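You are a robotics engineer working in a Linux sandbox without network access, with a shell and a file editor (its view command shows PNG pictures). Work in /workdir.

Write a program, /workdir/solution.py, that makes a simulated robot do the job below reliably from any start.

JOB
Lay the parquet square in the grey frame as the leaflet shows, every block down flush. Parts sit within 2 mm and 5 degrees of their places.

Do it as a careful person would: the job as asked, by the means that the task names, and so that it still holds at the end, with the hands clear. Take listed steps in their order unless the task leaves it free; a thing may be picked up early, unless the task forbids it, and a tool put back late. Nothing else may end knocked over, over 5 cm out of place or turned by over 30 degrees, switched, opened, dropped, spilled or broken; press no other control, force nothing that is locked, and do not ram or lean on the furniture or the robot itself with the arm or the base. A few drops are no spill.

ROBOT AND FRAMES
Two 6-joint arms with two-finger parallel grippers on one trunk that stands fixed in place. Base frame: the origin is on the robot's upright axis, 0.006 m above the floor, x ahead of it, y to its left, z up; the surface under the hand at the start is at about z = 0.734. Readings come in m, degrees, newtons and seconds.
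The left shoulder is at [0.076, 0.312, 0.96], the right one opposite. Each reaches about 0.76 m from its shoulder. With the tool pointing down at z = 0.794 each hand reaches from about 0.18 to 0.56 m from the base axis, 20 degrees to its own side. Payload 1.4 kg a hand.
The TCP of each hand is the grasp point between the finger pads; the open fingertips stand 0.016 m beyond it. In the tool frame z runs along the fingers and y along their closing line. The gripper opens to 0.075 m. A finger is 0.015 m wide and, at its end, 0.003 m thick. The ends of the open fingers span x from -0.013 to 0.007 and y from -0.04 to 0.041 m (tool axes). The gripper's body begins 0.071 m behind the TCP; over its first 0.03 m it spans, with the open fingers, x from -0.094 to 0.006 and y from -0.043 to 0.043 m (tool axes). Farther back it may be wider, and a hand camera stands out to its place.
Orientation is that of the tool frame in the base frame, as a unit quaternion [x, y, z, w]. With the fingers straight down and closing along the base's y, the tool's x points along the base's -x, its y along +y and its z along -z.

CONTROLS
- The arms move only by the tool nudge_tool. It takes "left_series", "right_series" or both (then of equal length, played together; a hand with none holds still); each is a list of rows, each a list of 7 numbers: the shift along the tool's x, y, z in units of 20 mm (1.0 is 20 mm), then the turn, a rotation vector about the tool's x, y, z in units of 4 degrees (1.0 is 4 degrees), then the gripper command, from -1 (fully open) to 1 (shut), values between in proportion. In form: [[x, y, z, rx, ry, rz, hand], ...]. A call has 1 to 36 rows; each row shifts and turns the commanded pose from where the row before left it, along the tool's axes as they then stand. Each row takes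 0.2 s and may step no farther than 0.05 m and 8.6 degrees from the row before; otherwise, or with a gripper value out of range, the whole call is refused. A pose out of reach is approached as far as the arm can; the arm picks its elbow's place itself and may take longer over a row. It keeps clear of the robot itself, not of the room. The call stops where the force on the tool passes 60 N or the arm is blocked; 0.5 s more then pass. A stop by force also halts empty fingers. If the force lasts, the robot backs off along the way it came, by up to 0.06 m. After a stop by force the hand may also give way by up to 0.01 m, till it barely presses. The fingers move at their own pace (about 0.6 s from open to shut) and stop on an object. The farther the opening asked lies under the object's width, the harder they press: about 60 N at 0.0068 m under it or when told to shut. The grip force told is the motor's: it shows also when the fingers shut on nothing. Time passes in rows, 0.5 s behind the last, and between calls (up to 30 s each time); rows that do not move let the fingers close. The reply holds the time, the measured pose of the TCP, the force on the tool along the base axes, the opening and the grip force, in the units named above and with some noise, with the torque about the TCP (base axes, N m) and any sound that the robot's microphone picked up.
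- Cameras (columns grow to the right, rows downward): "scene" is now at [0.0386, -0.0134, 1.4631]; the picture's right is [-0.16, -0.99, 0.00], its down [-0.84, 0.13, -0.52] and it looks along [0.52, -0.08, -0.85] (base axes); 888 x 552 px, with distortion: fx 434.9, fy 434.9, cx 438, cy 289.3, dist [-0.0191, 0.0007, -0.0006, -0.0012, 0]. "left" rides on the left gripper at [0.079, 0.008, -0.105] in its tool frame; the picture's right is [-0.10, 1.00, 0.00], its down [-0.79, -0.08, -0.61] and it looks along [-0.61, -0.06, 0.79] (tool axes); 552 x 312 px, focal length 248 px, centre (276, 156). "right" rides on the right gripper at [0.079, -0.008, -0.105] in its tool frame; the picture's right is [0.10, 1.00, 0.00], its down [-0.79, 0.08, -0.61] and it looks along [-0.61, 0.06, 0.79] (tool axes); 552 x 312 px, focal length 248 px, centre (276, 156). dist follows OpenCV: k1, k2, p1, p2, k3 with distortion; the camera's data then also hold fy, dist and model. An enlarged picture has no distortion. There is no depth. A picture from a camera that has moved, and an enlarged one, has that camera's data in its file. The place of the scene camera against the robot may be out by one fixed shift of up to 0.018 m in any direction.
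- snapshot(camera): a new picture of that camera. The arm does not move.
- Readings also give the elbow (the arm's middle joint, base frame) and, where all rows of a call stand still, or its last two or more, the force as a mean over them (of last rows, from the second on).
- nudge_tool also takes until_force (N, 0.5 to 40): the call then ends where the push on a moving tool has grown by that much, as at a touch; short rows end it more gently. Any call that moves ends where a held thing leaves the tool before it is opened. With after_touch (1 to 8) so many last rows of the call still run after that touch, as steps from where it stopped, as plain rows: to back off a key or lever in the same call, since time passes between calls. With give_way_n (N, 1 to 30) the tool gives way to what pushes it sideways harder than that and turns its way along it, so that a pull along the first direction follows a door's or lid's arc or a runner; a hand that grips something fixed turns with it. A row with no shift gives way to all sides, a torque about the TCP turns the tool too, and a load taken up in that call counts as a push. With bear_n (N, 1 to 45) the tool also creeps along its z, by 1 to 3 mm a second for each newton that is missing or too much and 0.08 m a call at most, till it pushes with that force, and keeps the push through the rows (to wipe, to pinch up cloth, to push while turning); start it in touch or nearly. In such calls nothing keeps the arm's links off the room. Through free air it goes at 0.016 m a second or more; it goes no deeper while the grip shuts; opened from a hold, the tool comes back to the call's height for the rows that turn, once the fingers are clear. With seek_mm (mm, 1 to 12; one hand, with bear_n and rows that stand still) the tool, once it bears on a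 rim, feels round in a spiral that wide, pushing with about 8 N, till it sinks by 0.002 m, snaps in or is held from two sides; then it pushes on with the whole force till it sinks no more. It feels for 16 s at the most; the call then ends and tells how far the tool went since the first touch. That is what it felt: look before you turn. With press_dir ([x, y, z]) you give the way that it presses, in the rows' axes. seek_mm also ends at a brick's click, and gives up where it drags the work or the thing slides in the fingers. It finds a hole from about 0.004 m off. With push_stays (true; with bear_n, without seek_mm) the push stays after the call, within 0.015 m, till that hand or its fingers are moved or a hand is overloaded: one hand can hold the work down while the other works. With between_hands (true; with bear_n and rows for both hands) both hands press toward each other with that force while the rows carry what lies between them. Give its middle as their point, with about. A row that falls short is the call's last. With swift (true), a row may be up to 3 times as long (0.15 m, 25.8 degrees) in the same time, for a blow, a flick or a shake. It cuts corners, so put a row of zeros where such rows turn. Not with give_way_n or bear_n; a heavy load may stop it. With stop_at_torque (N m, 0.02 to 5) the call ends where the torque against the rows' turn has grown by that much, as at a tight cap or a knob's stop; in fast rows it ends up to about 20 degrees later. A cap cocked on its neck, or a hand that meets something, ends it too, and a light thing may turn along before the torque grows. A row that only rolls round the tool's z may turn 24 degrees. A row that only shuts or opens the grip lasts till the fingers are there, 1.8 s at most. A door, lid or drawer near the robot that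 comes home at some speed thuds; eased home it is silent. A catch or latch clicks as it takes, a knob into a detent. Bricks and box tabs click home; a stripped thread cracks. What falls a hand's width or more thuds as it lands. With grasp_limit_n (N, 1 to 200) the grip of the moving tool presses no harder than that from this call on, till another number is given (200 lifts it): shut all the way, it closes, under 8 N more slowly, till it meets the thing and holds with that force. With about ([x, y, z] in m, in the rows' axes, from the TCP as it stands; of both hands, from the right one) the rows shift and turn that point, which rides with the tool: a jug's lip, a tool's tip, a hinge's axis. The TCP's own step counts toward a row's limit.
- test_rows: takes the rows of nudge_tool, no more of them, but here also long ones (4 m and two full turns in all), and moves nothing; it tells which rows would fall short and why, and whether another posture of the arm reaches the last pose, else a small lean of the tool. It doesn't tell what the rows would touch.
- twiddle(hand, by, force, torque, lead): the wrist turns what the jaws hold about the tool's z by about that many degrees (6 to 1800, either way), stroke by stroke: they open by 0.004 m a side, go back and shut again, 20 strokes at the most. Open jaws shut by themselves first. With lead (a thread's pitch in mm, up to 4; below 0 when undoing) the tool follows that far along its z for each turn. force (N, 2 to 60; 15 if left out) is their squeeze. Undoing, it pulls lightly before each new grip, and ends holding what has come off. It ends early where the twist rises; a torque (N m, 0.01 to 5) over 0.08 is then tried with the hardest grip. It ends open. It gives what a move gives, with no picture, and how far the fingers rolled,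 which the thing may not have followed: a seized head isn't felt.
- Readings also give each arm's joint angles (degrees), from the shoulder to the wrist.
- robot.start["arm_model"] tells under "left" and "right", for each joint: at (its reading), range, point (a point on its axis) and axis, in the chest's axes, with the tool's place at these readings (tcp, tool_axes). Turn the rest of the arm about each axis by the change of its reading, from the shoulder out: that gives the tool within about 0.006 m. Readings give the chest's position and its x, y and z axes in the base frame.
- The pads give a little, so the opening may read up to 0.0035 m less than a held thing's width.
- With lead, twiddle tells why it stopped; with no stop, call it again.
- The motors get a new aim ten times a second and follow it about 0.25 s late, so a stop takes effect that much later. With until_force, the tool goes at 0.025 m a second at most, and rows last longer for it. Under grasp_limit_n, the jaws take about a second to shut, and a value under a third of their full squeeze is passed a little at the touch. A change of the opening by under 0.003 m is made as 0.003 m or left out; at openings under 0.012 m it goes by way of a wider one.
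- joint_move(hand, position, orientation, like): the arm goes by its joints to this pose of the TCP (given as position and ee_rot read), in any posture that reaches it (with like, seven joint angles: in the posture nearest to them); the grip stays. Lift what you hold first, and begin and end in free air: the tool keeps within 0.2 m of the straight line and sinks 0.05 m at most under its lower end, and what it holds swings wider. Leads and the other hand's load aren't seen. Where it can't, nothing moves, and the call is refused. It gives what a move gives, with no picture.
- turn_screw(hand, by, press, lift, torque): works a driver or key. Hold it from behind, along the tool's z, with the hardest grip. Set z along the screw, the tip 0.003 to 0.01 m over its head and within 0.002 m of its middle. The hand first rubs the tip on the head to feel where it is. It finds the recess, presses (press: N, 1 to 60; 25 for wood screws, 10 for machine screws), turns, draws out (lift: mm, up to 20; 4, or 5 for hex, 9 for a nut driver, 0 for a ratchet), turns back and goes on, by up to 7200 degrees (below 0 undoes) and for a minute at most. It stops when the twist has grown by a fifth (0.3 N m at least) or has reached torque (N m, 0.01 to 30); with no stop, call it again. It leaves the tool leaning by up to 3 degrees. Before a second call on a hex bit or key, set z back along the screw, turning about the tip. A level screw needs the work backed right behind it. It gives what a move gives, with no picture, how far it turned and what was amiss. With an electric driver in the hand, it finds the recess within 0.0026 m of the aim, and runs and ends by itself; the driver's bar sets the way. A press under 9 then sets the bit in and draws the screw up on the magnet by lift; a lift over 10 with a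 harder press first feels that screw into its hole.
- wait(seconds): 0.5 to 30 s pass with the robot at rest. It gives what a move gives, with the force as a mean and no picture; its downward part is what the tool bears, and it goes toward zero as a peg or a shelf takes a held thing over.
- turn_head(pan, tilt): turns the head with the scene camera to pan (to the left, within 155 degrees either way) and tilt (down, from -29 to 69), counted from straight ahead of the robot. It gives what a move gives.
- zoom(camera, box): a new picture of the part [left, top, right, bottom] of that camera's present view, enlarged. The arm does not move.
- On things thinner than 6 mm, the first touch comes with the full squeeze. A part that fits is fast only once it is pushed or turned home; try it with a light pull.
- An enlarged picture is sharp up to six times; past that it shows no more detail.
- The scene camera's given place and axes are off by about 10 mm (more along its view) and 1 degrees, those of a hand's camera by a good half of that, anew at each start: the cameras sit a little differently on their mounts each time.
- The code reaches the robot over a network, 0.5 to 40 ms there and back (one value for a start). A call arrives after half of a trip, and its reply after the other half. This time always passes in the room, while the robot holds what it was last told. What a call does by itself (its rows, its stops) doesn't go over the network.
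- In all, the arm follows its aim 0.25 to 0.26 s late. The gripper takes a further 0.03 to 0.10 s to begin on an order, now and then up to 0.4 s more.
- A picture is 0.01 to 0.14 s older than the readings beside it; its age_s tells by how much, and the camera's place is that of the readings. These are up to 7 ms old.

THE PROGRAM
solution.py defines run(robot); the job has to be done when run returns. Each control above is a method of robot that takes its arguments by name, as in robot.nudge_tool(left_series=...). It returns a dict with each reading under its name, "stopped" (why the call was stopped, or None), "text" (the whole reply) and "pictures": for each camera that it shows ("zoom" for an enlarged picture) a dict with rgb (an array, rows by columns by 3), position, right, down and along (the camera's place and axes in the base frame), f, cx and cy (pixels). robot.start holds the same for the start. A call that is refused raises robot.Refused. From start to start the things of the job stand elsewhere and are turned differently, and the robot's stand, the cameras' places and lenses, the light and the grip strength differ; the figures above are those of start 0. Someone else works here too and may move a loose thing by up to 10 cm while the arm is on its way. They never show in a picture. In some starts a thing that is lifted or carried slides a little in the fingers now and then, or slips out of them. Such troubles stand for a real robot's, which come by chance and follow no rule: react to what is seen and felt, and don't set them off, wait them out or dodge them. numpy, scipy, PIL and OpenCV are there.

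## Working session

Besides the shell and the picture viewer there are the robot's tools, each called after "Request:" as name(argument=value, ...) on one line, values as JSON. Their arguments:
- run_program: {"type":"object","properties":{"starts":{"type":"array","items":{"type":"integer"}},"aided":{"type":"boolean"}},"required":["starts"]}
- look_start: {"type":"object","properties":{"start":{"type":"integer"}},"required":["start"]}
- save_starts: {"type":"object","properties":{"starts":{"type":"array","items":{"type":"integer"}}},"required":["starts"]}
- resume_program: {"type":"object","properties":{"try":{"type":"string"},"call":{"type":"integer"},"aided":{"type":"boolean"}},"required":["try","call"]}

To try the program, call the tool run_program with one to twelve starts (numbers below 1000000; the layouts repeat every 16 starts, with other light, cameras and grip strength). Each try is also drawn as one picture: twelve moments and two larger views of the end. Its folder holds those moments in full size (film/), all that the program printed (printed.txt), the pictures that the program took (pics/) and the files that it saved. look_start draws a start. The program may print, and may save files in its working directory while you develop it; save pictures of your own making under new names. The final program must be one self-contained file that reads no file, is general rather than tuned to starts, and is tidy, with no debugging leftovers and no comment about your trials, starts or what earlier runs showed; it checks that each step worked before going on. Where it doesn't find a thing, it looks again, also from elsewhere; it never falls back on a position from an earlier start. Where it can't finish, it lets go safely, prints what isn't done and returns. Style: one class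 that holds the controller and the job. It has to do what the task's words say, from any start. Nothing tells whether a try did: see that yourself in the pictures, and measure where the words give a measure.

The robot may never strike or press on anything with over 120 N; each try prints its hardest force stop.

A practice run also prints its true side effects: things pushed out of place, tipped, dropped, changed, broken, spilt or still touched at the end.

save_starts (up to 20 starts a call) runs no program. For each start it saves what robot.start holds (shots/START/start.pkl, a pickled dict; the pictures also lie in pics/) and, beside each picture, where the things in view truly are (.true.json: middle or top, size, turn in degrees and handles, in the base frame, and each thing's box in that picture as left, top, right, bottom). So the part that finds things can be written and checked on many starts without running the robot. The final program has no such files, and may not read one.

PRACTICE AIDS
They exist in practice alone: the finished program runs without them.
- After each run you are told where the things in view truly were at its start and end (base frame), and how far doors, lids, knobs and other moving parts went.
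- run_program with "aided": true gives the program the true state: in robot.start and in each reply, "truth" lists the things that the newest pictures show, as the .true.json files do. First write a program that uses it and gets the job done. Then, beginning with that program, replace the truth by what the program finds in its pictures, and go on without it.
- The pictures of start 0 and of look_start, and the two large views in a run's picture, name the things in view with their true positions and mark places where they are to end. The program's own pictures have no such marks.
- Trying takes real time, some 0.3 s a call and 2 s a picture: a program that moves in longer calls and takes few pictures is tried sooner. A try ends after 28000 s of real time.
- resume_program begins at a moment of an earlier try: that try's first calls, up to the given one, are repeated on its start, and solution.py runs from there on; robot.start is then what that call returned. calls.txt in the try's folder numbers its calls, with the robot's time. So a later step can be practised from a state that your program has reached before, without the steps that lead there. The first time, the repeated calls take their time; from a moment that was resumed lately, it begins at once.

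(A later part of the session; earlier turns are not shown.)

```bash
cd /workdir && ls runs/039_start208 runs/039_start208/pics && cat runs/039_start208/calls.txt && cat runs/039_start208/printed.txt; grep -n "^class \|^def \|    def " solution.py
```

```text
runs/039_start208:
calls.txt
film
film.png
pics
printed.txt
solution.py

runs/039_start208/pics:
000_left.json
000_left.png
000_right.json
000_right.png
000_scene.json
000_scene.png
005_zoom.json
005_zoom.png
006_zoom.json
006_zoom.png
008_zoom.json
008_zoom.png
009_zoom.json
009_zoom.png
1 4.5 s nudge_tool
2 10.9 s nudge_tool
3 12.0 s turn_head
4 12.0 s zoom
5 12.8 s zoom
6 13.9 s turn_head
7 13.9 s zoom
8 14.8 s zoom
Not done; still to be laid: 4 oak, 4 walnut, 4 maple, 1 cherry.
32:def pose(position=(0, 0, 0), turn=(0, 0, 0)):
40:def flat_pose(x, y, z, yaw):
44:def inverse(frame):
51:def carry(frame, points):
55:def shifted(frame, shift):
59:def turn_of(frame):
63:def yaw_of(frame):
67:def wrap(angle, period=2 * np.pi):
71:def norm(vectors):
75:def unit(vectors):
79:def between(first, last, share):
84:def arm_frames(hand, joints):
93:def arm_joints(hand, tool):
125:def rectangle(half_x, half_y):
129:def mitred(half_x, half_y):
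133:def outward(outline):
138:def prism(outline, low, high, chamfer=CHAMFER):
150:def frame_shape():
162:def board(outline, depth):
180:def box(xs, ys, zs):
194:def both_fingers(points, gap):
198:def finger_bodies(gap):
203:def gripper_parts(gap):
209:def make_view(picture):
219:def project(view, points):
224:def lookup(image, pixels):
231:def resample(image, pixels):
237:def hide(view, points, margin):
244:def in_sight(view, points, bodies):
259:def moved(bodies, motion):
263:def apparent_edges(view, body):
275:def in_joint(points, edge, edges):
284:def edge_bits(view, bodies, others, pivot):
315:def edge_profiles(view, bits, offsets):
330:def edge_maps(view, blur):
347:def rough_fit(views, bit_sets, spread):
372:def fit(sights, pivot, spread, search=True):
412:def merit(found):
418:def spread_of(shift, lift, lean, turn):
423:def locate(views, body, others, spread, search=True):
436:def plan_edges(views, area, z, blur):
453:def outline_maps(views, area, z, depth, blur):
465:def proposals(maps, area, z, outlines, symmetry, count):
488:def face_colours(views, body, others, grow):
498:def find_leaflet(view, frame):
509:def find_frame(views):
520:def likeness(views, kind, found, others):
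535:def symmetries(kind):
539:def cherry_miss(view, goal):
551:def hull(points):
555:def footprint(body):
560:def beyond(points, outline):
566:def apart(first, second):
585:def joint_errors(errors, joints):
592:def end_errors(errors):
596:def true_tool(hand, errors, joints):
601:def joints_for(arm, tool):
610:def strain(arm, tool):
620:def difference(first, second):
624:def lines(arm, tools, pace):
634:def eased(first, last, count):
638:def toward(arm, tool, shift):
644:def rows_between(first, last, gap):
652:def error_effects(arm, joints):
659:def forget(arm, joints):
667:def hide_arm(view, hand, links, gap):
677:def grid(xs, ys, zs, radius):
688:def gripper_balls(tool, gap):
694:def block_balls(block):
699:def clearance(balls, bodies):
707:def wall_room(arm, tool, balls, leaflet):
714:def lowest(balls):
718:def fingertips(heading, pitch, roll=0.0):
728:def grasps_of(shape, rolls=(0,)):
740:def pinched(hold):
747:def width_of(block):
751:def placed(block, where):
755:def offsets(block, goal):
760:def is_seated(block):
766:def swept(block, goal):
771:def intrusion(block, bodies):
778:def rim_of(block):
783:def remoteness(where):
788:def ranked(plans):
792:def varied(plans):
818:class Parquet:
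821:    def __init__(self, robot):
833:    def new_arm(self, hand):
839:    def read_tool(self, hand):
844:    def read_joints(self, hand):
850:    def read_gap(self, arm):
853:    def joints(self, arm):
856:    def tool(self, arm):
859:    def nudge(self, arm, rows):
862:    def drive(self, arm, path):
879:    def recover(self, arm):
886:    def take_up(self, arm):
890:    def lost_block(self, arm):
898:    def planned_tool(self, arm):
901:    def glide(self, arm, tools, pace=6 * MM):
905:    def descend(self, arm, tool, lead=None, onward=()):
923:    def balls(self, arm, tool):
927:    def swing(self, arm, first, last):
932:    def keel(self, arm, tool):
936:    def route(self, arm, stops):
955:    def carry_height(self):
959:    def crossing(self, arm, tool, high):
978:    def travel(self, arm, tool):
986:    def park(self, *arms):
995:    def grip(self, arm, gap):
1001:    def scene_view(self, box):
1013:    def scene_box(self, points):
1017:    def close_up(self, body, margin):
1023:    def aim_head(self, pan, tilt):
1035:    def find_workplace(self):
1050:    def lying(self, *left_out):
1054:    def missing(self, kind):
1057:    def mislay(self, block):
1063:    def unsettle(self, block, where):
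1068:    def landmarks(self, *left_out):
1071:    def is_vacant(self, body):
1074:    def discover(self, views, corners, lift):
1090:    def add_block(self, kind, where, mends=0):
1097:    def in_frame(self, where):
1100:    def level(self, where):
1104:    def refresh(self, block, views, *spreads, best=0.65):
1114:    def side_views(self, where, arms, distance):
1128:    def trace(self, stray):
1146:    def sweep(self):
1156:    def check_flush(self):
1165:    def recheck(self, block, inside):
1169:    def trace_strays(self):
1176:    def survey(self, *suspects):
1203:    def find_fingers(self, arm):
1215:    def look(self, arm):
1244:    def calibrate(self, arm):
1258:    def check_hold(self, arm, spread):
1269:    def slots(self, kind):
1273:    def laid(self, *left_out):
1276:    def loose(self):
1279:    def outlines(self, blocks):
1283:    def pose_cost(self, arm, tool):
1294:    def room(self, tool, gap, bodies):
1299:    def take(self, arm, block, where, grasp):
1310:    def takes(self, arm, block, where, grasp):
1313:    def picks(self, block, where, rolls=(0,)):
1320:    def lays(self, kind, slot):
1339:    def best_pair(self, block, where, lays, least=np.inf):
1348:    def on_ground(self, points):
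1352:    def free_spots(self, block, in_frame):
1362:    def best_relay(self, block, lays):
1378:    def pokes(self, block, point, way, stroke, lead=5 * MM):
1397:    def pushes(self, block, axis, stroke):
1406:    def drags(self, block, stroke):
1415:    def centrings(self, block):
1424:    def best_shove(self, block):
1442:    def entry(self, block, target, play):
1447:        def at(step):
1450:        def cost(step):
1458:    def pick(self, plan):
1478:    def release(self, arm, where, gap):
1485:    def put(self, plan):
1494:    def lay(self, plan):
1521:    def put_away(self, arm):
1539:    def empty_hands(self):
1544:    def reach_for(self, plan):
1556:    def poke(self, plan):
1567:    def inch(self, plan):
1582:    def tally(self, worked):
1585:    def mend(self, block):
1609:    def relay(self, block, lays):
1620:    def fill(self, kind, slots):
1639:    def advance(self):
1652:    def prepare(self):
1664:    def work(self):
1682:    def unfinished(self):
1686:    def withdraw(self):
1690:    def attempt(self, stage):
1700:    def run(self):
1708:def run(robot):
```

View /workdir/runs/039_start208/film.png

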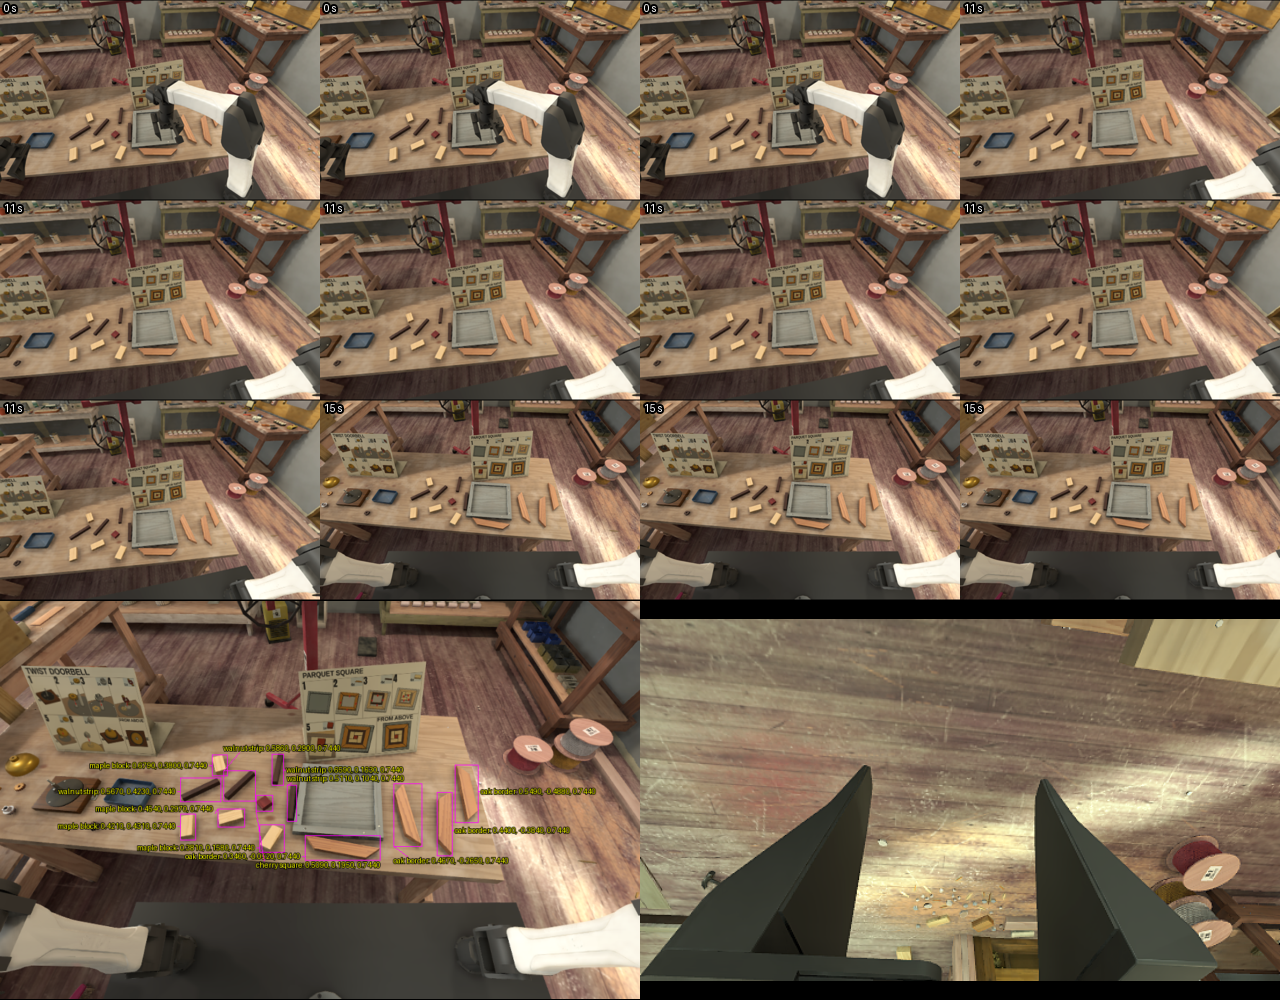

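```bash
cd /workdir && sed -n 105,550p solution.py
```

```text
    bend = np.arccos(cosine)
    shoulder = np.arctan2(out, up) - np.arctan2(forearm * np.sin(bend), UPPER_ARM + forearm * cosine)
    elbow = bend - np.arctan2(FOREARM[0], FOREARM[2])
    return np.array([yaw, shoulder, elbow, pitch - shoulder - elbow,
                     -np.arcsin(np.clip(axes[1, 2], -1, 1)), np.arctan2(axes[1, 0], axes[1, 1])])


# The kit. A block's own frame sits in the middle of its top face, x along its length, y outward in the pattern.
PITCH = 0.038
JOINT = 0.0003
THICK = 0.019
FRAME_OUTER = 0.1384
FRAME_INNER = 0.1143
RAIL = 0.0091
PLATE = 0.0118
PLATE_HALF = 0.1396
CHAMFER = 0.001
RAIL_CHAMFER = 0.001


def rectangle(half_x, half_y):
    return np.array([(half_x, half_y), (-half_x, half_y), (-half_x, -half_y), (half_x, -half_y)])


def mitred(half_x, half_y):
    return rectangle(half_x, half_y) + 2 * half_y * np.array([(0, 0), (0, 0), (1, 0), (-1, 0)])


def outward(outline):
    """The outward normals of the sides of an anticlockwise outline."""
    return unit(np.roll(outline, -1, axis=-2) - outline)[..., ::-1] * (1, -1)


def prism(outline, low, high, chamfer=CHAMFER):
    """An upright convex prism with its corners, edges and bounding planes; its level edges are chamfered."""
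    top, foot = (np.c_[outline, np.full(len(outline), z)] for z in (high - abs(chamfer), low + max(chamfer, 0)))
    normals = outward(outline)
    walls = np.c_[normals, np.zeros(len(outline)), np.sum(normals * outline, axis=1)]
    edges = np.stack([np.r_[top, foot, top], np.r_[np.roll(top, -1, axis=0), np.roll(foot, -1, axis=0), foot]], axis=1)
    upper = np.c_[-chamfer * normals, np.full(len(outline), abs(chamfer))]
    bevels = np.r_[upper, upper * (1, 1, -1) * (chamfer > 0), 0 * upper]
    return Record(outline=outline, corners=np.r_[top + abs(chamfer) * UP, foot - max(chamfer, 0) * UP], edges=edges, bevels=bevels,
                  hulls=[np.r_[walls, [(0, 0, 1, high - 1.6 * abs(chamfer)), (0, 0, -1, -foot[0, 2])]]])


def frame_shape():
    """The grey frame, with its origin in the middle of its floor."""
    plate = prism(rectangle(PLATE_HALF, PLATE_HALF), -PLATE, 0, 0)
    outer = prism(rectangle(FRAME_OUTER, FRAME_OUTER), 0, RAIL, 0)
    inner = prism(rectangle(FRAME_INNER, FRAME_INNER), 0, RAIL, -RAIL_CHAMFER)
    rail = rectangle(FRAME_OUTER, (FRAME_OUTER - FRAME_INNER) / 2) + (0, (FRAME_OUTER + FRAME_INNER) / 2)
    rails = [prism(rail @ flat_pose(0, 0, 0, k * np.pi / 2)[:2, :2].T, 0, RAIL, RAIL_CHAMFER) for k in range(4)]
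    return Record(outline=plate.outline, rails=rails, corners=np.r_[outer.corners[:4], plate.corners[4:]],
                  edges=np.r_[outer.edges[:4], plate.edges[4:8], inner.edges[:8, ::-1]],
                  bevels=np.r_[np.zeros((8, 3)), inner.bevels[:8]], hulls=plate.hulls + [part.hulls[0] for part in rails])


def board(outline, depth):
    """A prism of which only the outline of the top is looked for."""
    shape = prism(outline, -depth, 0, 0)
    return Record(outline=outline, corners=shape.corners, edges=shape.edges[:4], bevels=shape.bevels[:4], hulls=shape.hulls)


FRAME = frame_shape()
LEAFLET = board(rectangle(0.151, 0.21) + (0.151, 0), 0.004)
LEAFLET_LEAN = pose(turn=(0, -62 * DEG, 0))
SHOULDERS = Record(shape=board(rectangle(0.155, 0.4), 0.06), pose=pose((0, 0, 0.902)))
SHAPES = {
    "oak": prism(mitred(3 * PITCH - 1.5 * JOINT, (PITCH - JOINT) / 2), -THICK, 0),
    "walnut": prism(rectangle(1.75 * PITCH - JOINT / 2, PITCH / 4 - JOINT / 2), -THICK, 0),
    "maple": prism(rectangle(PITCH - JOINT / 2, (PITCH - JOINT) / 2), -THICK, 0),
    "cherry": prism(rectangle((PITCH - JOINT) / 2, (PITCH - JOINT) / 2), -THICK, 0),
}


def box(xs, ys, zs):
    return np.array(list(itertools.product(xs, ys, zs))) * MM


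# The gripper in its tool frame. A finger's y counts outward from its pad.
FINGER_LINES = [np.array([(7, 22.36, -47), (7, 16.97, -34), (7, 9.66, -16.5), (7, 7.45, -11), (7, 4.9, 3.5), (7, 2.97, 14.5)]) * MM,
                np.array([(3, 0.05, 16), (-4.1, 0.05, 16), (-16.66, 0.05, 2), (-33.75, 1.26, -16.3)]) * MM]
FINGER_EDGES = np.concatenate([np.stack([line[:-1], line[1:]], axis=1) for line in FINGER_LINES])
FINGER_PARTS = [np.r_[box((-4, 7), (0, 3), (16,)), box((-30, 7), (0, 8), (-12,))],
                np.r_[box((-30, 7), (0, 8), (-12,)), box((-70, 7), (0, 25), (-52, -71))]]
PALM = box((-94, 7), (-50, 50), (-100, -57))
LEFT_CAMERA = [box((74, 102), (-8, 24), (-128, -100)), box((-15, 80), (0, 14), (-125, -113))]


def both_fingers(points, gap):
    return [(points + (0, gap / 2, 0)) * (1, side, 1) for side in (-1, 1)]


def finger_bodies(gap):
    return [Record(shape=Record(edges=edges, bevels=0 * edges[:, 0], hulls=[]), pose=np.eye(4))
            for edges in both_fingers(FINGER_EDGES, gap)]


def gripper_parts(gap):
    return [PALM] + [part for points in FINGER_PARTS for part in both_fingers(points, gap)]


# Fitting the edges of known shapes to pictures.

def make_view(picture):
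    camera = pose(picture["position"])
    camera[:3, :3] = Rotation.from_matrix(np.c_[picture["right"], picture["down"], picture["along"]]).as_matrix()
    image = picture["rgb"].astype(np.float32)
    hidden = np.ones(image.shape[:2], np.uint8)
    hidden[5:-5, 5:-5] = 0
    return Record(pose=camera, f=picture["f"], centre=np.array([picture["cx"], picture["cy"]]) - 0.5,
                  image=image, hidden=hidden, maps={})


def project(view, points):
    local = carry(inverse(view.pose), points)
    return local[..., :2] / np.maximum(local[..., 2:], 0.005) * view.f + view.centre


def lookup(image, pixels):
    """The image's values at the nearest pixels inside it."""
    column = np.clip(np.rint(pixels[..., 0]), 0, image.shape[1] - 1).astype(int)
    row = np.clip(np.rint(pixels[..., 1]), 0, image.shape[0] - 1).astype(int)
    return image[row, column]


def resample(image, pixels):
    flat = pixels.reshape(len(pixels), -1, 2).astype(np.float32)
    values = cv2.remap(image, flat, None, cv2.INTER_LINEAR, borderMode=cv2.BORDER_REPLICATE)
    return values.reshape(pixels.shape[:-1] + image.shape[2:])


def hide(view, points, margin):
    """Marks the part of a view that a convex body with these corners covers."""
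    hull = cv2.convexHull(np.clip(project(view, points), -2e4, 2e4).astype(np.int32))
    cv2.fillConvexPoly(view.hidden, hull, 1)
    cv2.polylines(view.hidden, [hull], True, 1, 2 * int(margin) + 1)


def in_sight(view, points, bodies):
    """Which points are in the picture and not behind one of the bodies."""
    seen = lookup(view.hidden, project(view, points)) == 0
    for body in bodies:
        back = inverse(body.pose)
        local, eye = carry(back, points), carry(back, view.pose[:3, 3])
        for hull in body.shape.hulls:
            room = hull[:, 3] - 0.05 * MM - local @ hull[:, :3].T
            rate = (eye - local) @ hull[:, :3].T + 1e-12
            enters = np.where(rate < 0, room / rate, 0).max(axis=1)
            leaves = np.where(rate > 0, room / rate, 1).min(axis=1)
            seen &= np.maximum(enters, 0) >= leaves
    return seen


def moved(bodies, motion):
    return [Record(shape=body.shape, pose=motion @ body.pose) for body in bodies]


def apparent_edges(view, body):
    """The ends of the body's edges, and the steps across their chamfers.

    Seen from low down, a chamfer's inner border makes the outline.
    """
    shape = body.shape
    sight = carry(inverse(body.pose), view.pose[:3, 3]) - shape.edges[:, 0]
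    from_low = np.sum(sight * shape.bevels * (-1, -1, 1), axis=1) * shape.bevels[:, 2] < 0
    unseen, seen = ((shape.bevels * which[:, None])[:, None] @ body.pose[:3, :3].T for which in (from_low, ~from_low))
    return np.concatenate([carry(body.pose, shape.edges) + unseen, seen], axis=1)


def in_joint(points, edge, edges):
    """Which points on edges have another edge running close beside them."""
    span = edges[:, 1] - edges[:, 0]
    away = points[:, None] - edges[:, 0]
    share = np.clip(np.sum(away * span, axis=2) / norm(span) ** 2, 0, 1)
    beside = (norm(away - share[..., None] * span) < 3.5 * MM) & (np.abs(unit(span[edge]) @ unit(span).T) > 0.995)
    return np.sum(beside & (share > 0) & (share < 1), axis=1) > 1


def edge_bits(view, bodies, others, pivot):
    """Cuts the bodies' visible edges into short bits and tells how each shifts when the bodies move about the pivot."""
    edges = [apparent_edges(view, body) for body in bodies + others]
    own = sum(len(part) for part in edges[:len(bodies)])
    edges = np.concatenate(edges)
    span = edges[:, 1] - edges[:, 0]
    counts = np.clip(norm(span) * view.f / norm(edges.mean(axis=1) - view.pose[:3, 3]) / 14, 1, 60).astype(int)
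    edge = np.repeat(np.arange(len(edges)), counts)
    share = (np.concatenate([np.arange(count) for count in counts]) + 0.7) / (counts[edge] + 0.4)
    middle, half = edges[edge, 0] + share[:, None] * span[edge], 0.45 * span[edge] / (counts[edge, None] + 0.4)
    keep = in_sight(view, middle, [])
    for end in (middle - half, middle + half):
        keep[keep] = in_sight(view, end[keep], bodies + others)
    edge, middle, half = edge[keep], middle[keep], half[keep]
    pixel, stretch = project(view, middle), (project(view, middle + half) - project(view, middle - half)) / 2
    along = unit(stretch)
    normal = along[:, ::-1] * (1, -1)
    chamfer = np.sum(normal * (project(view, middle + edges[edge, 2]) - pixel), axis=1)
    keep = (edge < own) & (norm(stretch) > 1.5)
    apart = pixel[None] - pixel[keep, None]
    across = np.abs(np.einsum("ijk,ik->ij", apart, normal[keep]))
    beside = (np.abs(np.einsum("ijk,ik->ij", apart, along[keep])) < 10) & (np.abs(along[keep] @ along.T) > 0.95)
    blend = np.where(beside & (across < 4.5), across, 0).max(axis=1, initial=0)
    joint = in_joint(middle[keep], edge[keep], edges)
    blend = np.maximum(blend, joint * 1.5 * MM * view.f / norm(middle[keep] - view.pose[:3, 3]))
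    nudged = [project(view, carry(pivot @ pose(step[:3], step[3:]) @ inverse(pivot), middle[keep])) for step in np.eye(6) * 1e-5]
    flow = (np.stack(nudged, axis=-1) - pixel[keep, :, None]) / 1e-5
    return Record(edge=edge[keep], pixel=pixel[keep], stretch=stretch[keep], normal=normal[keep], joint=joint, flow=flow,
                  slope=np.einsum("ij,ijk->ik", normal[keep], flow), noise=np.hypot(0.5, 0.7 * blend), chamfer=chamfer[keep])


def edge_profiles(view, bits, offsets):
    """The contrast across each bit of edge, at these offsets in pixels.

    In a joint, the step from the dark gap up to the body counts most.
    """
    grid = (bits.pixel[:, None, None] + offsets[None, :, None, None] * bits.normal[:, None, None]
            + np.linspace(-1, 1, 11)[None, None, :, None] * bits.stretch[:, None, None])
    strips = resample(view.image, grid).mean(axis=2)
    slope = ndimage.gaussian_filter1d(strips, 1.6, axis=1, order=1)
    slope = slope / (ndimage.gaussian_filter1d(strips, 10, axis=1) + 25)
    contrast = 8 * np.sqrt(np.mean(slope ** 2, axis=2) + 4 * np.var(slope, axis=2))
    ceiling = np.where(slope.mean(axis=2) > 0, 0.3, 0.12)
    return contrast / np.hypot(1, contrast * bits.joint[:, None] / ceiling)


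def edge_maps(view, blur):
    """For eight directions, how near each pixel is to an edge; at half the picture's size."""
    if "sharp" not in view.maps:
        image = np.log(cv2.resize(view.image, None, fx=0.5, fy=0.5, interpolation=cv2.INTER_AREA) + 25)
        image = 2 * image - image.mean(axis=2, keepdims=True)
        dx, dy = (cv2.Scharr(image, -1, *order) / 16 for order in ((1, 0), (0, 1)))
        xx, xy, yy = (cv2.GaussianBlur(np.mean(a * b, axis=2), (0, 0), 0.7) for a, b in ((dx, dx), (dx, dy), (dy, dy)))
        clear = cv2.resize(view.hidden, xx.shape[::-1], interpolation=cv2.INTER_NEAREST) == 0
        power = [np.maximum((xx - yy) * np.cos(a) + 2 * xy * np.sin(a) - 0.6 * (xx + yy), 0) for a in np.arange(8) * np.pi / 4]
        view.maps["sharp"] = [(2.5 * part / (xx + yy + 0.02) * clear).astype(np.float32) for part in power]
    if blur not in view.maps:
        size = 2 * int(blur / 4) + 1
        view.maps[blur] = np.array([cv2.GaussianBlur(cv2.dilate(part, np.ones((size, size), np.uint8)), (0, 0), blur / 3)
                                    for part in view.maps["sharp"]])
    return view.maps[blur]


def rough_fit(views, bit_sets, spread):
    """The motion that lays the edges best on the pictures' edges, by a narrowing random search."""
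    random = np.random.default_rng(0)
    gain = max(np.sqrt(np.mean(np.sum((bits.slope * spread) ** 2, axis=1))) for bits in bit_sets)
    slopes = np.concatenate([bits.slope for bits in bit_sets]) * spread
    stiffness = slopes.T @ slopes / len(slopes)
    some = slice(None, None, 1 + len(slopes) // 160)
    weights = [np.bincount(bits.edge)[bits.edge[some]] ** -0.5 for bits in bit_sets]
    guesses = random.normal(size=(2500, 6)) * 1.2
    for blur in (16, 16, 8, 8, 4, 4, 2, 2):
        if blur > max(gain / 2, 2):
            continue
        score = 0
        for view, bits, weight in zip(views, bit_sets, weights):
            maps = edge_maps(view, blur)
            pixels = (bits.pixel[some, :, None] + bits.flow[some] @ (guesses * spread).T + 0.5) / 2
            direction = np.rint(np.arctan2(bits.normal[some, 1], bits.normal[some, 0]) * 8 / np.pi).astype(int) % 8
            column, row = (np.clip(pixels[:, k], 0, maps.shape[2 - k] - 1).astype(int) for k in (0, 1))
            score = score + weight @ maps[direction[:, None], row, column] / sum(map(sum, weights))
        best = guesses[np.argsort(0.003 * np.sum(guesses ** 2, axis=1) - score)[:50]]
        scatter = np.linalg.cholesky(np.linalg.inv(stiffness / (0.3 * blur) ** 2 + 4 * np.eye(6)))
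        guesses = np.r_[best, np.repeat(best, 24, axis=0) + random.normal(size=(1200, 6)) @ scatter.T]
    return best[0] * spread


def fit(sights, pivot, spread, search=True):
    """Finds the one rigid motion that lays the edges of bodies on those in pictures.

    Each sight is a view, the bodies in it that move, and others that may hide them. The spread is the expected size
    of the motion along and about the pivot's axes. The result tells the motion, the share of the visible edges that
    the pictures bear out, and how well each of the six directions is known.
    """
    spread = np.maximum(spread, 1e-6)
    offsets = np.arange(-9, 9.1, 0.5)
    step = np.zeros(6)
    for width in ((None,) if search else ()) + (4.0, 2.5, 2.0):
        here = pivot @ pose(step[:3], step[3:])
        pairs = [(view, edge_bits(view, moved(bodies, here @ inverse(pivot)), others, here)) for view, bodies, others in sights]
        pairs = [pair for pair in pairs if len(pair[1].edge) >= 3]
        if not pairs:
            return Record(pose=pivot, motion=np.eye(4), support=0.0, count=0,
                          edge=np.zeros(0, int), borne=np.zeros(0), contrast=np.zeros(0))
        if width is None:
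            step = rough_fit(*zip(*pairs), spread)
            continue
        profiles = np.concatenate([edge_profiles(view, bits, offsets) for view, bits in pairs])
        slopes, noise, edge, chamfer = (np.concatenate([getattr(bits, name) for _, bits in pairs])
                                        for name in ("slope", "noise", "edge", "chamfer"))
        before, at, after = profiles[:, :-2], profiles[:, 1:-1], profiles[:, 2:]
        peak = np.argmax(at * (at >= before) * (at > after) * np.exp(-0.5 * (offsets[1:-1] / width) ** 2), axis=1)
        before, at, after = (part[np.arange(len(peak)), peak] for part in (before, at, after))
        found = offsets[peak + 1] + 0.25 * np.clip((after - before) / np.maximum(2 * at - before - after, 1e-6), -1, 1)
        change = np.zeros(6)
        for scale in (width, width / 2, width / 3, width / 3):
            miss = found - slopes @ change
            weight = at ** 2 / (at ** 2 + 0.15 ** 2) / noise ** 2 / (1 + (miss / np.maximum(scale, noise)) ** 2) ** 2
            stiffness = (slopes.T * weight) @ slopes + np.diag(spread ** -2)
            change = np.linalg.solve(stiffness, slopes.T @ (weight * found) - step / spread ** 2)
        total = pose(step[:3], step[3:]) @ pose(change[:3], change[3:])
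        step = np.r_[total[:3, 3], turn_of(total)]
    borne = (np.minimum(np.abs(miss), np.abs(miss - 0.5 * chamfer)) < 0.9 + noise) & (at > 0.06)
    return Record(pose=pivot @ total, motion=pivot @ total @ inverse(pivot), support=borne.mean(), count=borne.sum(),
                  covariance=np.linalg.inv(stiffness), edge=edge, borne=borne, contrast=at)


def merit(found):
    """How well the pictures bear out a fitted block, its short edges counting about as much as the long; 0.8 if none is in sight."""
    weight = 1 / (np.bincount(found.edge)[found.edge] + 3)
    return (weight @ (found.borne * np.minimum(found.contrast / 0.15, 1)) + 0.4) / (weight.sum() + 0.5)


def spread_of(shift, lift, lean, turn):
    """The expected errors of a nearly level pose, from millimetres and degrees."""
    return np.array([shift * MM, shift * MM, lift * MM, lean * DEG, lean * DEG, turn * DEG])


def locate(views, body, others, spread, search=True):
    """Fits one body; the result is a body too."""
    result = fit([(view, [body], others) for view in views], body.pose, spread, search)
    result.shape = body.shape
    return result


# Finding the frame, the leaflet and the blocks.

CELL = 0.002
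SYMMETRY = {"oak": 1, "walnut": 2, "maple": 2, "cherry": 4}


def plan_edges(views, area, z, blur):
    """Maps of the edges that the views show on a level plane, for eight directions, indexed by y and x."""
    xs, ys = (low + (np.arange(2 * int((high - low) / CELL)) - 0.5) * CELL / 2 for low, high in zip(*area))
    points = np.stack(np.meshgrid(xs, ys, [z]), axis=-1)[:, :, 0]
    maps = np.zeros((8, len(ys) // 2, len(xs) // 2), np.float32)
    for view in views:
        rows, columns = np.nonzero(lookup(view.hidden, project(view, points[::8, ::8])) == 0)
        if len(rows) < 20:
            continue
        top, left = 4 * max(rows.min() - 1, 0), 4 * max(columns.min() - 1, 0)
        pixels = project(view, points[2 * top:8 * rows.max() + 8, 2 * left:8 * columns.max() + 8])
        part = edge_maps(Record(image=resample(view.image, pixels), hidden=lookup(view.hidden, pixels), maps={}), blur)
        window = maps[:, top:top + part.shape[1], left:left + part.shape[2]]
        np.maximum(window, part, out=window)
    return maps


def outline_maps(views, area, z, depth, blur):
    """For sixteen outward directions, the signs of the side of an upright body whose top lies at height z."""
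    top, foot = (plan_edges(views, area, height, blur) for height in (z, z - depth))
    rows, columns = np.indices(top.shape[1:])
    eye = (views[0].pose[:2, 3] - area[0]) / CELL
    maps = []
    for k, angle in enumerate(np.arange(16) * np.pi / 8):
        facing = (eye[0] - columns) * np.cos(angle) + (eye[1] - rows) * np.sin(angle) > 0
        maps.append(np.where(facing, 0.4 * top[k % 8] + 0.6 * foot[k % 8], top[k % 8]))
    return np.array(maps)


def proposals(maps, area, z, outlines, symmetry, count):
    """The level poses at which the outlines best match the maps."""
    reach = max(norm(outline).max() for outline in outlines)
    pad = int(reach / CELL) + 2
    height, width = maps.shape[1:]
    padded = np.pad(maps, ((0, 0), (pad, pad), (pad, pad)))
    best, best_yaw = np.zeros((2, height, width), np.float32)
    for yaw in np.linspace(0, 2 * np.pi / symmetry, int(np.pi * reach / CELL / symmetry) + 1, endpoint=False):
        score = 0
        for outline in outlines:
            corners = outline @ flat_pose(0, 0, 0, yaw)[:2, :2].T
            for first, last, normal in zip(corners, np.roll(corners, -1, axis=0), outward(corners)):
                layer = padded[int(np.rint(np.arctan2(normal[1], normal[0]) * 8 / np.pi)) % 16]
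                shares = np.linspace(0.2, 0.8, int(np.clip(norm(last - first) / 0.012, 2, 5)))
                cells = np.rint((first + shares[:, None] * (last - first)) / CELL).astype(int) + pad
                score = score + np.sqrt(sum(layer[y:y + height, x:x + width] for x, y in cells))
        best_yaw[score > best] = yaw
        best = np.maximum(best, score)
    rows, columns = np.nonzero((best == cv2.dilate(best, np.ones((11, 11), np.uint8))) & (best > 0))
    return [flat_pose(*(area[0] + CELL * np.array([columns[k], rows[k]])), z, best_yaw[rows[k], columns[k]])
            for k in np.argsort(-best[rows, columns])[:count]]


def face_colours(views, body, others, grow):
    """Log colours on a body's top face, or around it where the outline is grown."""
    outline = body.shape.outline
    ring = np.concatenate([np.linspace(a + grow * n, b + grow * n, 16)[4:-4]
                           for a, b, n in zip(outline, np.roll(outline, -1, axis=0), outward(outline))])
    points = carry(body.pose, np.c_[ring, np.zeros(len(ring))])
    view = min(views, key=lambda view: norm(project(view, body.pose[:3, 3]) / view.hidden.shape[::-1] - 0.5))
    return np.log(resample(cv2.blur(view.image, (3, 3)), project(view, points)[:, None])[:, 0] + 8)[in_sight(view, points, others)]


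def find_leaflet(view, frame):
    """Finds the leaflet, which leans behind the frame."""
    finds = []
    for ahead, across, turn in itertools.product(np.linspace(0.17, 0.29, 4), np.linspace(-0.2, 0.2, 11), (-10, 0, 10)):
        foot = frame.pose @ flat_pose(ahead, across, -PLATE, turn * DEG)
        guess = Record(shape=LEAFLET, pose=foot @ LEAFLET_LEAN)
        found = fit([(view, [guess], [])], foot, spread_of(16, 0.5, 0.1, 4))
        finds.append(Record(shape=LEAFLET, pose=found.motion @ guess.pose, support=found.support))
    return max(finds, key=lambda found: found.support)


def find_frame(views):
    area = np.array([(0.2, -0.55), (0.8, 0.55)])
    outlines = [rectangle(half, half) for half in (FRAME_OUTER, FRAME_INNER)]
    finds = []
    for z in (0.76, 0.73, 0.79):
        for guess in proposals(outline_maps(views, area, z, 0, 8), area, z - RAIL, outlines, 4, 2):
            guess = flat_pose(*guess[:3, 3], wrap(yaw_of(guess), np.pi / 2))
            finds.append(locate(views, Record(shape=FRAME, pose=guess), [], spread_of(8, 12, 1, 1.5)))
    return max(finds, key=lambda found: found.support, default=None)


def likeness(views, kind, found, others):
    """How much a fitted body looks like a block of that kind; above 0.5 it is one."""
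    top, around = (face_colours(views, found, others, grow) for grow in (-0.005, 0.018))
    if found.support < 0.6 or min(len(top), len(around)) < 8:
        return 0.0
    sides = [(found.contrast * found.borne)[(found.edge % 4 == k) & (found.edge < 8)] for k in range(4)]
    sides = [side.mean() for side in sides if len(side)]
    colour = np.median(top, axis=0)
    red, green, blue = colour - np.median(around, axis=0)
    tint = {"oak": red - blue + 0.15, "walnut": -green - 0.08, "maple": green + 0.15, "cherry": red - green - 0.12}[kind]
    if len(sides) < 3 or tint < 0 or colour[0] - colour[2] < 0.08:
        return 0.0
    return found.support + min(*sides, 0.3) * 2 - 3 * np.abs(top - colour).mean() - 0.3


def symmetries(kind):
    return [flat_pose(0, 0, 0, 2 * np.pi * k / SYMMETRY[kind]) for k in range(SYMMETRY[kind])]


def cherry_miss(view, goal):
    """How the cherry square lies shifted from its goal, by where its red ends on the two sides that face away from the camera."""
    steps = np.linspace(-3, 3, 61) * MM
    miss = np.zeros(3)
    for out, along in itertools.permutations(goal[:3, :2].T):
        out = out * np.copysign(1, out @ (goal - view.pose)[:3, 3])
        edge = goal[:3, 3] + out * PITCH / 2 - UP * CHAMFER + np.linspace(-along, along, 31) * 0.015
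        redness = resample(view.image, project(view, edge + steps[:, None, None] * out)) @ (1, -1.35, 0)
        miss += out * steps[ndimage.gaussian_filter1d(np.maximum(redness, 0).mean(axis=1), 2.5, order=1).argmin()]
    return miss
```

```bash
cd /workdir && sed -n 995,1270p solution.py; sed -n 1635,1709p solution.py
```

```text
    def grip(self, arm, gap):
        arm.gap = gap
        return self.drive(arm, [arm.plan] * 2)

    # Seeing.

    def scene_view(self, box):
        view = make_view(self.robot.zoom(camera="scene", box=[int(value) for value in box])["pictures"]["zoom"])
        view.pose = self.scene_fix @ view.pose
        for body in (self.leaflet, self.shoulders):
            if body:
                hide(view, carry(body.pose, body.shape.corners[:4]), 3)
        for arm in self.arms:
            if not arm.parked:
                links = arm_frames(arm.hand, self.joints(arm) + joint_errors(arm.errors, self.joints(arm)))
                hide_arm(view, arm.hand, [inverse(arm.from_map) @ link for link in links[:-1]] + [self.tool(arm)], self.read_gap(arm))
        return view

    def scene_box(self, points):
        pixels = np.clip(project(self.overview, points), 0, self.overview.hidden.shape[::-1])
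        return np.r_[pixels.min(axis=0), pixels.max(axis=0)]

    def close_up(self, body, margin):
        """Views of a body from the scene camera: one, or none if it is out of the picture."""
        corners = carry(body.pose, body.shape.corners)
        box = self.scene_box((corners[:, None] + np.c_[rectangle(margin, margin), np.zeros(4)]).reshape(-1, 3))
        return [self.scene_view(box)] if np.all(box[2:] - box[:2] > 20) else []

    def aim_head(self, pan, tilt):
        """Turns the head and finds the frame from there."""
        self.reading = self.robot.turn_head(pan=float(pan), tilt=float(tilt))
        height, width = self.robot.start["pictures"]["scene"]["rgb"].shape[:2]
        self.overview = self.scene_view((0, 0, width, height))
        found = find_frame([self.overview])
        if found:
            views = self.close_up(found, 0.02)
            for search in (True, False):
                found = locate(views, found, [], spread_of(4, 8, 1, 1), search)
        return found if found and found.support > 0.7 else None

    def find_workplace(self):
        """Finds the frame, levels the scene camera by it, and finds the leaflet and the robot's own shoulder plate."""
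        found = self.aim_head(0, 58) or self.aim_head(25, 54) or self.aim_head(-25, 54)
        if found:
            found = self.aim_head(np.arctan(carry(found.pose, WORK_AREA.mean(axis=0))[1]) / DEG, 58)
        if not found:
            return False
        self.frame = Record(shape=FRAME, pose=flat_pose(*found.pose[:3, 3], yaw_of(found.pose)))
        self.bench = self.frame.pose[2, 3] - PLATE
        self.scene_fix = self.frame.pose @ inverse(found.pose)
        self.overview.pose = self.scene_fix @ self.overview.pose
        self.leaflet = find_leaflet(self.overview, self.frame)
        self.shoulders = locate([self.overview], SHOULDERS, [], spread_of(10, 10, 0.1, 1))
        return True

    def lying(self, *left_out):
        left_out += tuple(arm.block for arm in self.arms)
        return [block for block in self.blocks if not any(block is other for other in left_out)]

    def missing(self, kind):
        return sum(block.kind == kind for block in self.blocks) < COUNTS[kind]

    def mislay(self, block):
        """Takes a block that isn't where it was thought to be off the map."""
        self.blocks = [other for other in self.blocks if other is not block]
        self.strays.insert(0, block)
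        block.doubted = True

    def unsettle(self, block, where):
        """Notes where a block that was handled should now lie. It is the first to be checked."""
        self.blocks.sort(key=lambda other: other is not block)
        block.pose, block.doubted = where, True

    def landmarks(self, *left_out):
        return [self.frame] + [block for block in self.lying(*left_out) if not block.doubted]

    def is_vacant(self, body):
        return intrusion(body, self.landmarks(body)) < 3.3 * MM

    def discover(self, views, corners, lift):
        """Adds the missing blocks that the views show with their undersides this far above the bench."""
        area = np.array([corners.min(axis=0), corners.max(axis=0)])[:, :2]
        z = self.bench + lift + THICK
        known = [self.frame] + self.lying()
        maps = outline_maps(views, area, z, THICK, 4)
        finds = []
        for kind in filter(self.missing, PATTERN):
            guesses = proposals(maps, area, z, [SHAPES[kind].outline], SYMMETRY[kind], 25)
            for guess, search in itertools.product(guesses, (False, True)):
                found = locate(views, Record(shape=SHAPES[kind], pose=guess), known, spread_of(4, 0.5, 0.1, 3), search)
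                finds.append((likeness(views, kind, found, known), kind, found))
        for score, kind, found in sorted(finds, key=lambda find: -find[0]):
            if score > (0.5 if self.missing(kind) else 0.8) and self.is_vacant(found):
                self.add_block(kind, found.pose)

    def add_block(self, kind, where, mends=0):
        block = Record(kind=kind, shape=SHAPES[kind], pose=where, goal=None, doubted=False, mends=mends)
        for slot, turn in itertools.product(self.slots(kind), symmetries(kind)):
            if norm(offsets(placed(block, where @ turn), slot)[:, :2]).max() < 0.012:
                block.pose, block.goal = where @ turn, slot
        self.blocks.append(block)

    def in_frame(self, where):
        return np.abs((inverse(self.frame.pose) @ where)[:2, 3]).max() < FRAME_INNER

    def level(self, where):
        """The pose of a block that lies flat on the bench or the frame's floor below this one."""
        return flat_pose(*where[:2, 3], self.bench + PLATE * self.in_frame(where) + THICK, yaw_of(where))

    def refresh(self, block, views, *spreads, best=0.65):
        """Fits a block near where it was taken to be; farther off, or within a second spread, only if that fits clearly better."""
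        guess, block.doubted = placed(block, block.pose), True
        for spread, handicap in zip(spreads[:1] + spreads, (0, 0.02, 0.08)):
            if best < 0.92:
                found = locate(views, guess, [self.frame] + self.lying(block), spread, search=handicap > 0)
                if merit(found) - handicap > best:
                    block.pose, block.doubted, best = found.pose, False, merit(found) - handicap
        return not block.doubted

    def side_views(self, where, arms, distance):
        """Views of a place from one hand's camera, across the scene camera's line of sight: one, or none if that fails."""
        point = np.r_[where[:2], self.bench + 0.03]
        plans = []
        for arm, heading, pitch in itertools.product(arms, range(-90, 91, 30), (-20, 0, 25)):
            tool = shifted(fingertips(heading * DEG, pitch * DEG), point) @ pose((0.02, 0, -distance))
            alike = unit(point - carry(tool, arm.camera[:3, 3])) @ unit(point - self.overview.pose[:3, 3])
            plans.append(Record(arm=arm, tool=tool, cost=self.pose_cost(arm, tool) + 5 * alike))
        for plan in ranked(plans)[:1]:
            plan.arm.gap = FULL_GAP
            if self.travel(plan.arm, plan.tool):
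                return [view for view in [self.look(plan.arm)] if view.placed]
        return []

    def trace(self, stray):
        """Looks from two sides for a block near where it was last known. It may lie aslant or on top of something."""
        views = self.close_up(stray, 0.06) + self.side_views(stray.pose[:3, 3], self.arms, 0.09)
        area = stray.pose[:2, 3] + np.array([[-1], [1]]) * (0.07 + stray.shape.outline[0, 0])
        known = [self.frame] + self.lying()
        guesses = [shifted(stray.pose, UP * lift * MM) for lift in (0, 6, 12, 18)]
        for view, z in itertools.product(views, self.bench + THICK + np.array([2, 11, 20, 29]) * MM):
            guesses += proposals(outline_maps([view], area, z, THICK, 4), area, z, [stray.shape.outline], SYMMETRY[stray.kind], 8)
        finds = [placed(stray, guess) for guess in guesses]
        for count, spread in ((16, spread_of(4, 4, 10, 4)), (6, spread_of(4, 4, 10, 4)), (1, spread_of(2, 2, 3, 2))):
            finds = [max((locate(views, guess, known, spread, search) for search in (False, True)), key=merit) for guess in finds]
            finds = sorted(filter(self.is_vacant, finds),
                           key=lambda found: -merit(found) - likeness(views, stray.kind, found, known))[:count]
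        for found in finds:
            if likeness(views, stray.kind, found, known) > 0.5:
                flat = locate(views, placed(stray, self.level(found.pose)), known, spread_of(2, 0.1, 0.05, 1.5), False)
                self.add_block(stray.kind, flat.pose if offsets(found, flat.pose)[:, 2].max() < 3 * MM else found.pose, stray.mends)

    def sweep(self):
        """Searches the bench for missing blocks with the hands' cameras, and checks what they find from above."""
        for point in carry(self.frame.pose, box((-260, 60), (-400, -100, 220, 520), (0,))):
            count = len(self.blocks)
            if any(map(self.missing, PATTERN)):
                for view in self.side_views(point, self.arms, 0.15):
                    self.discover([view], point + box((-260, 260), (-260, 260), (0,)), 0)
            if len(self.blocks) > count:
                self.survey(*self.blocks[count:])

    def check_flush(self):
        """Measures how high the laid blocks stand, from the scene camera and both hands."""
        self.park(*self.arms)
        views = self.close_up(self.frame, 0.005)
        for arm in self.arms:
            views += self.side_views(self.frame.pose[:3, 3], [arm], 0.06)
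        for block in self.laid():
            self.refresh(block, views, spread_of(0.7, 1.5, 1.5, 0.3))

    def recheck(self, block, inside):
        views = self.close_up(block, 0.04) if block.goal is None else inside
        return self.refresh(block, views, spread_of(2.5 if block.doubted else 1, 0.1, 0.05, 1), spread_of(7, 0.1, 0.05, 6), best=0.75)

    def trace_strays(self):
        for stray in self.strays:
            if stray.doubted and self.missing(stray.kind):
                self.trace(stray)
                self.park(*self.arms)
            stray.doubted = False

    def survey(self, *suspects):
        """Checks the blocks that are in the frame or in doubt, and searches the bench for those that are missing.

        One that lies aslant may hide others, so they are checked again after each has been traced.
        """
        for block in suspects:
            block.doubted = True
        self.park(*self.arms)
        inside = self.close_up(self.frame, 0.005)
        checks = [(block, block.doubted) for block in self.lying() if block.doubted or block.goal is not None]
        for block, _ in checks:
            self.recheck(block, inside)
        self.trace_strays()
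        for block, suspect in checks:
            if block.doubted and not self.recheck(block, inside) or suspect and not self.is_vacant(block):
                self.mislay(block)
                self.trace_strays()
        if not any(map(self.missing, PATTERN)):
            return
        corners = carry(self.frame.pose, WORK_AREA)
        left, top, right, bottom = self.scene_box(corners)
        views = [self.scene_view((x, y, x + (right - left) * 0.36, y + (bottom - top) * 0.54))
                 for x in left + (right - left) * np.array([0, 0.32, 0.64]) for y in (top, top + (bottom - top) * 0.46)]
        self.discover(views, corners, 0)
        if any(map(self.missing, PATTERN)):
            self.discover(views, carry(self.frame.pose, FRAME.corners), PLATE)

    def find_fingers(self, arm):
        """Finds where the hand's camera sits from how it sees the fingers at three openings."""
        sights = []
        for gap in (FULL_GAP, 0.049, 0.023):
            self.grip(arm, gap)
            view = make_view(self.robot.zoom(camera=arm.hand, box=[110, 75, 442, 263])["pictures"]["zoom"])
            view.pose = sights[0][0].pose if sights else inverse(self.read_tool(arm.hand)) @ view.pose
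            sights.append((view, finger_bodies(self.read_gap(arm)), []))
        found = fit(sights, np.eye(4), spread_of(5, 5, 0.6, 0.6))
        if found.support > 0.6:
            arm.camera = inverse(found.motion) @ view.pose

    def look(self, arm):
        """Takes a view with the hand's camera, and learns from the things in it how the arm's readings err."""
        view = make_view(self.robot.snapshot(camera=arm.hand)["pictures"][arm.hand])
        joints = self.read_joints(arm.hand)
        forget(arm, joints)
        tool, effects = self.tool(arm), error_effects(arm, joints)
        expected = effects @ arm.doubt @ effects.T
        view.pose = tool @ arm.camera
        for part in gripper_parts(self.read_gap(arm)):
            hide(view, carry(tool, part), 4)
        unloaded = view.hidden.copy()
        if arm.block:
            hide(view, carry(tool @ arm.hold, arm.block.shape.corners), 5)
        spread = np.hypot(1.3 * np.sqrt(np.diag(expected)), spread_of(2, 2, 0.5, 0.5))
        marks = self.landmarks()
        found = fit([(view, marks, [self.leaflet] + [block for block in self.lying() if block.doubted])], pose(tool[:3, 3]), spread)
        view.placed = found.support > 0.55 and found.count > 15
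        if view.placed:
            owner = np.searchsorted(np.cumsum([len(mark.shape.edges) for mark in marks]), found.edge, "right")
            for k, block in enumerate(marks[1:], 1):
                block.doubted = np.sum(owner == k) > 7 and found.borne[owner == k].mean() < 0.4
            noise = 4 * found.covariance + np.diag(spread_of(0.15, 0.15, 0.04, 0.04) ** 2)
            gain = arm.doubt @ effects.T @ np.linalg.inv(expected + noise)
            arm.errors = arm.errors + (gain @ difference(inverse(found.motion) @ tool, tool)).reshape(UNKNOWNS.shape) * UNKNOWNS
            arm.doubt = arm.doubt - gain @ effects @ arm.doubt
            arm.from_map, arm.from_tool = map(inverse, end_errors(arm.errors))
        view.pose, view.hidden, view.maps = self.tool(arm) @ arm.camera, unloaded, {}
        return view

    def calibrate(self, arm):
        """Lets the hand look at the things on the bench from several postures."""
        middle = np.clip(self.frame.pose[1, 3], 0.3 * SIDE[arm.hand] - 0.25, 0.3 * SIDE[arm.hand] + 0.25)
        good = 0
        for x, y, heading, pitch in ((0.33, 0, 0, 0), (0.35, 0.15, -60, -10), (0.35, -0.15, 60, 10), (0.4, 0, 0, -25)) * 2:
            tool = pose((x, middle + y, self.bench + (0.1 if good else 0.18))) @ fingertips(heading * DEG, pitch * DEG)
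            if strain(arm, tool) < np.inf and self.travel(arm, tool):
                if arm.camera is None:
                    self.find_fingers(arm)
                good += arm.camera is not None and self.look(arm).placed
            if good == 3:
                break
        return good > 1

    def check_hold(self, arm, spread):
        """Looks how the block sits in the fingers."""
        block = arm.block
        views = [self.look(arm)]
        block.pose = self.tool(arm) @ arm.hold
        self.refresh(block, views + self.close_up(block, 0.03), spread, SLIP * (2, 1, 2.5, 1.5, 3, 1.5), best=0.5)
        arm.hold = inverse(self.tool(arm)) @ block.pose
        return not block.doubted

    # Planning.

    def slots(self, kind):
        return [self.frame.pose @ flat_pose(0, 0, THICK, side * np.pi / 2) @ pose((*np.multiply(PATTERN[kind], PITCH), 0))
                return self.relay(other, [])
        self.tally(self.pick(pair.pick) and self.lay(pair.lay))
        return True

    def advance(self):
        """Takes the next step; tells whether there was one."""
        self.empty_hands()
        if any(block.doubted for block in self.blocks + self.strays):
            self.survey()
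        for kind in PATTERN:
            if any(self.mend(block) for block in self.laid() if block.kind == kind):
                return True
            slots = [slot for slot in self.slots(kind) if not any(np.allclose(block.goal, slot) for block in self.laid())]
            if slots:
                return self.fill(kind, slots)
        return False

    def prepare(self):
        """Maps the bench and learns how the arms err; tells whether that worked."""
        self.park(*self.arms)
        if not self.find_workplace():
            return False
        self.survey()
        self.ground = hull(np.concatenate([footprint(body) for body in [self.frame] + self.blocks]))
        if not all(self.calibrate(arm) for arm in self.arms):
            return False
        self.sweep()
        return True

    def work(self):
        idle = 0
        for _ in range(MOST_STEPS):
            idle = 0 if self.advance() else idle + 1
            if idle and not self.unfinished():
                self.check_flush()
                if not self.unfinished():
                    return
            elif idle > 3:
                return
            elif idle:
                self.tally(False)
                for block in self.loose():
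                    if self.in_frame(block.pose):
                        self.mislay(block)
                self.survey(*self.blocks, *self.strays)
                self.sweep()

    def unfinished(self):
        counts = {kind: COUNTS[kind] - sum(block.kind == kind and is_seated(block) for block in self.laid()) for kind in PATTERN}
        return {kind: count for kind, count in counts.items() if count}

    def withdraw(self):
        self.empty_hands()
        self.park(*self.arms)

    def attempt(self, stage):
        """Runs a stage of the job, which ends early if the robot refuses a call."""
        try:
            return stage()
        except self.robot.Refused as refusal:
            print("The robot refused:", refusal)
            for arm in self.arms:
                self.take_up(arm)
            return False

    def run(self):
        if self.attempt(self.prepare):
            self.attempt(self.work)
        self.attempt(self.withdraw)
        left = ", ".join(f"{count} {kind}" for kind, count in self.unfinished().items())
        print(f"Not done; still to be laid: {left}." if left else "The parquet square is laid.")


def run(robot):
    Parquet(robot).run()
```

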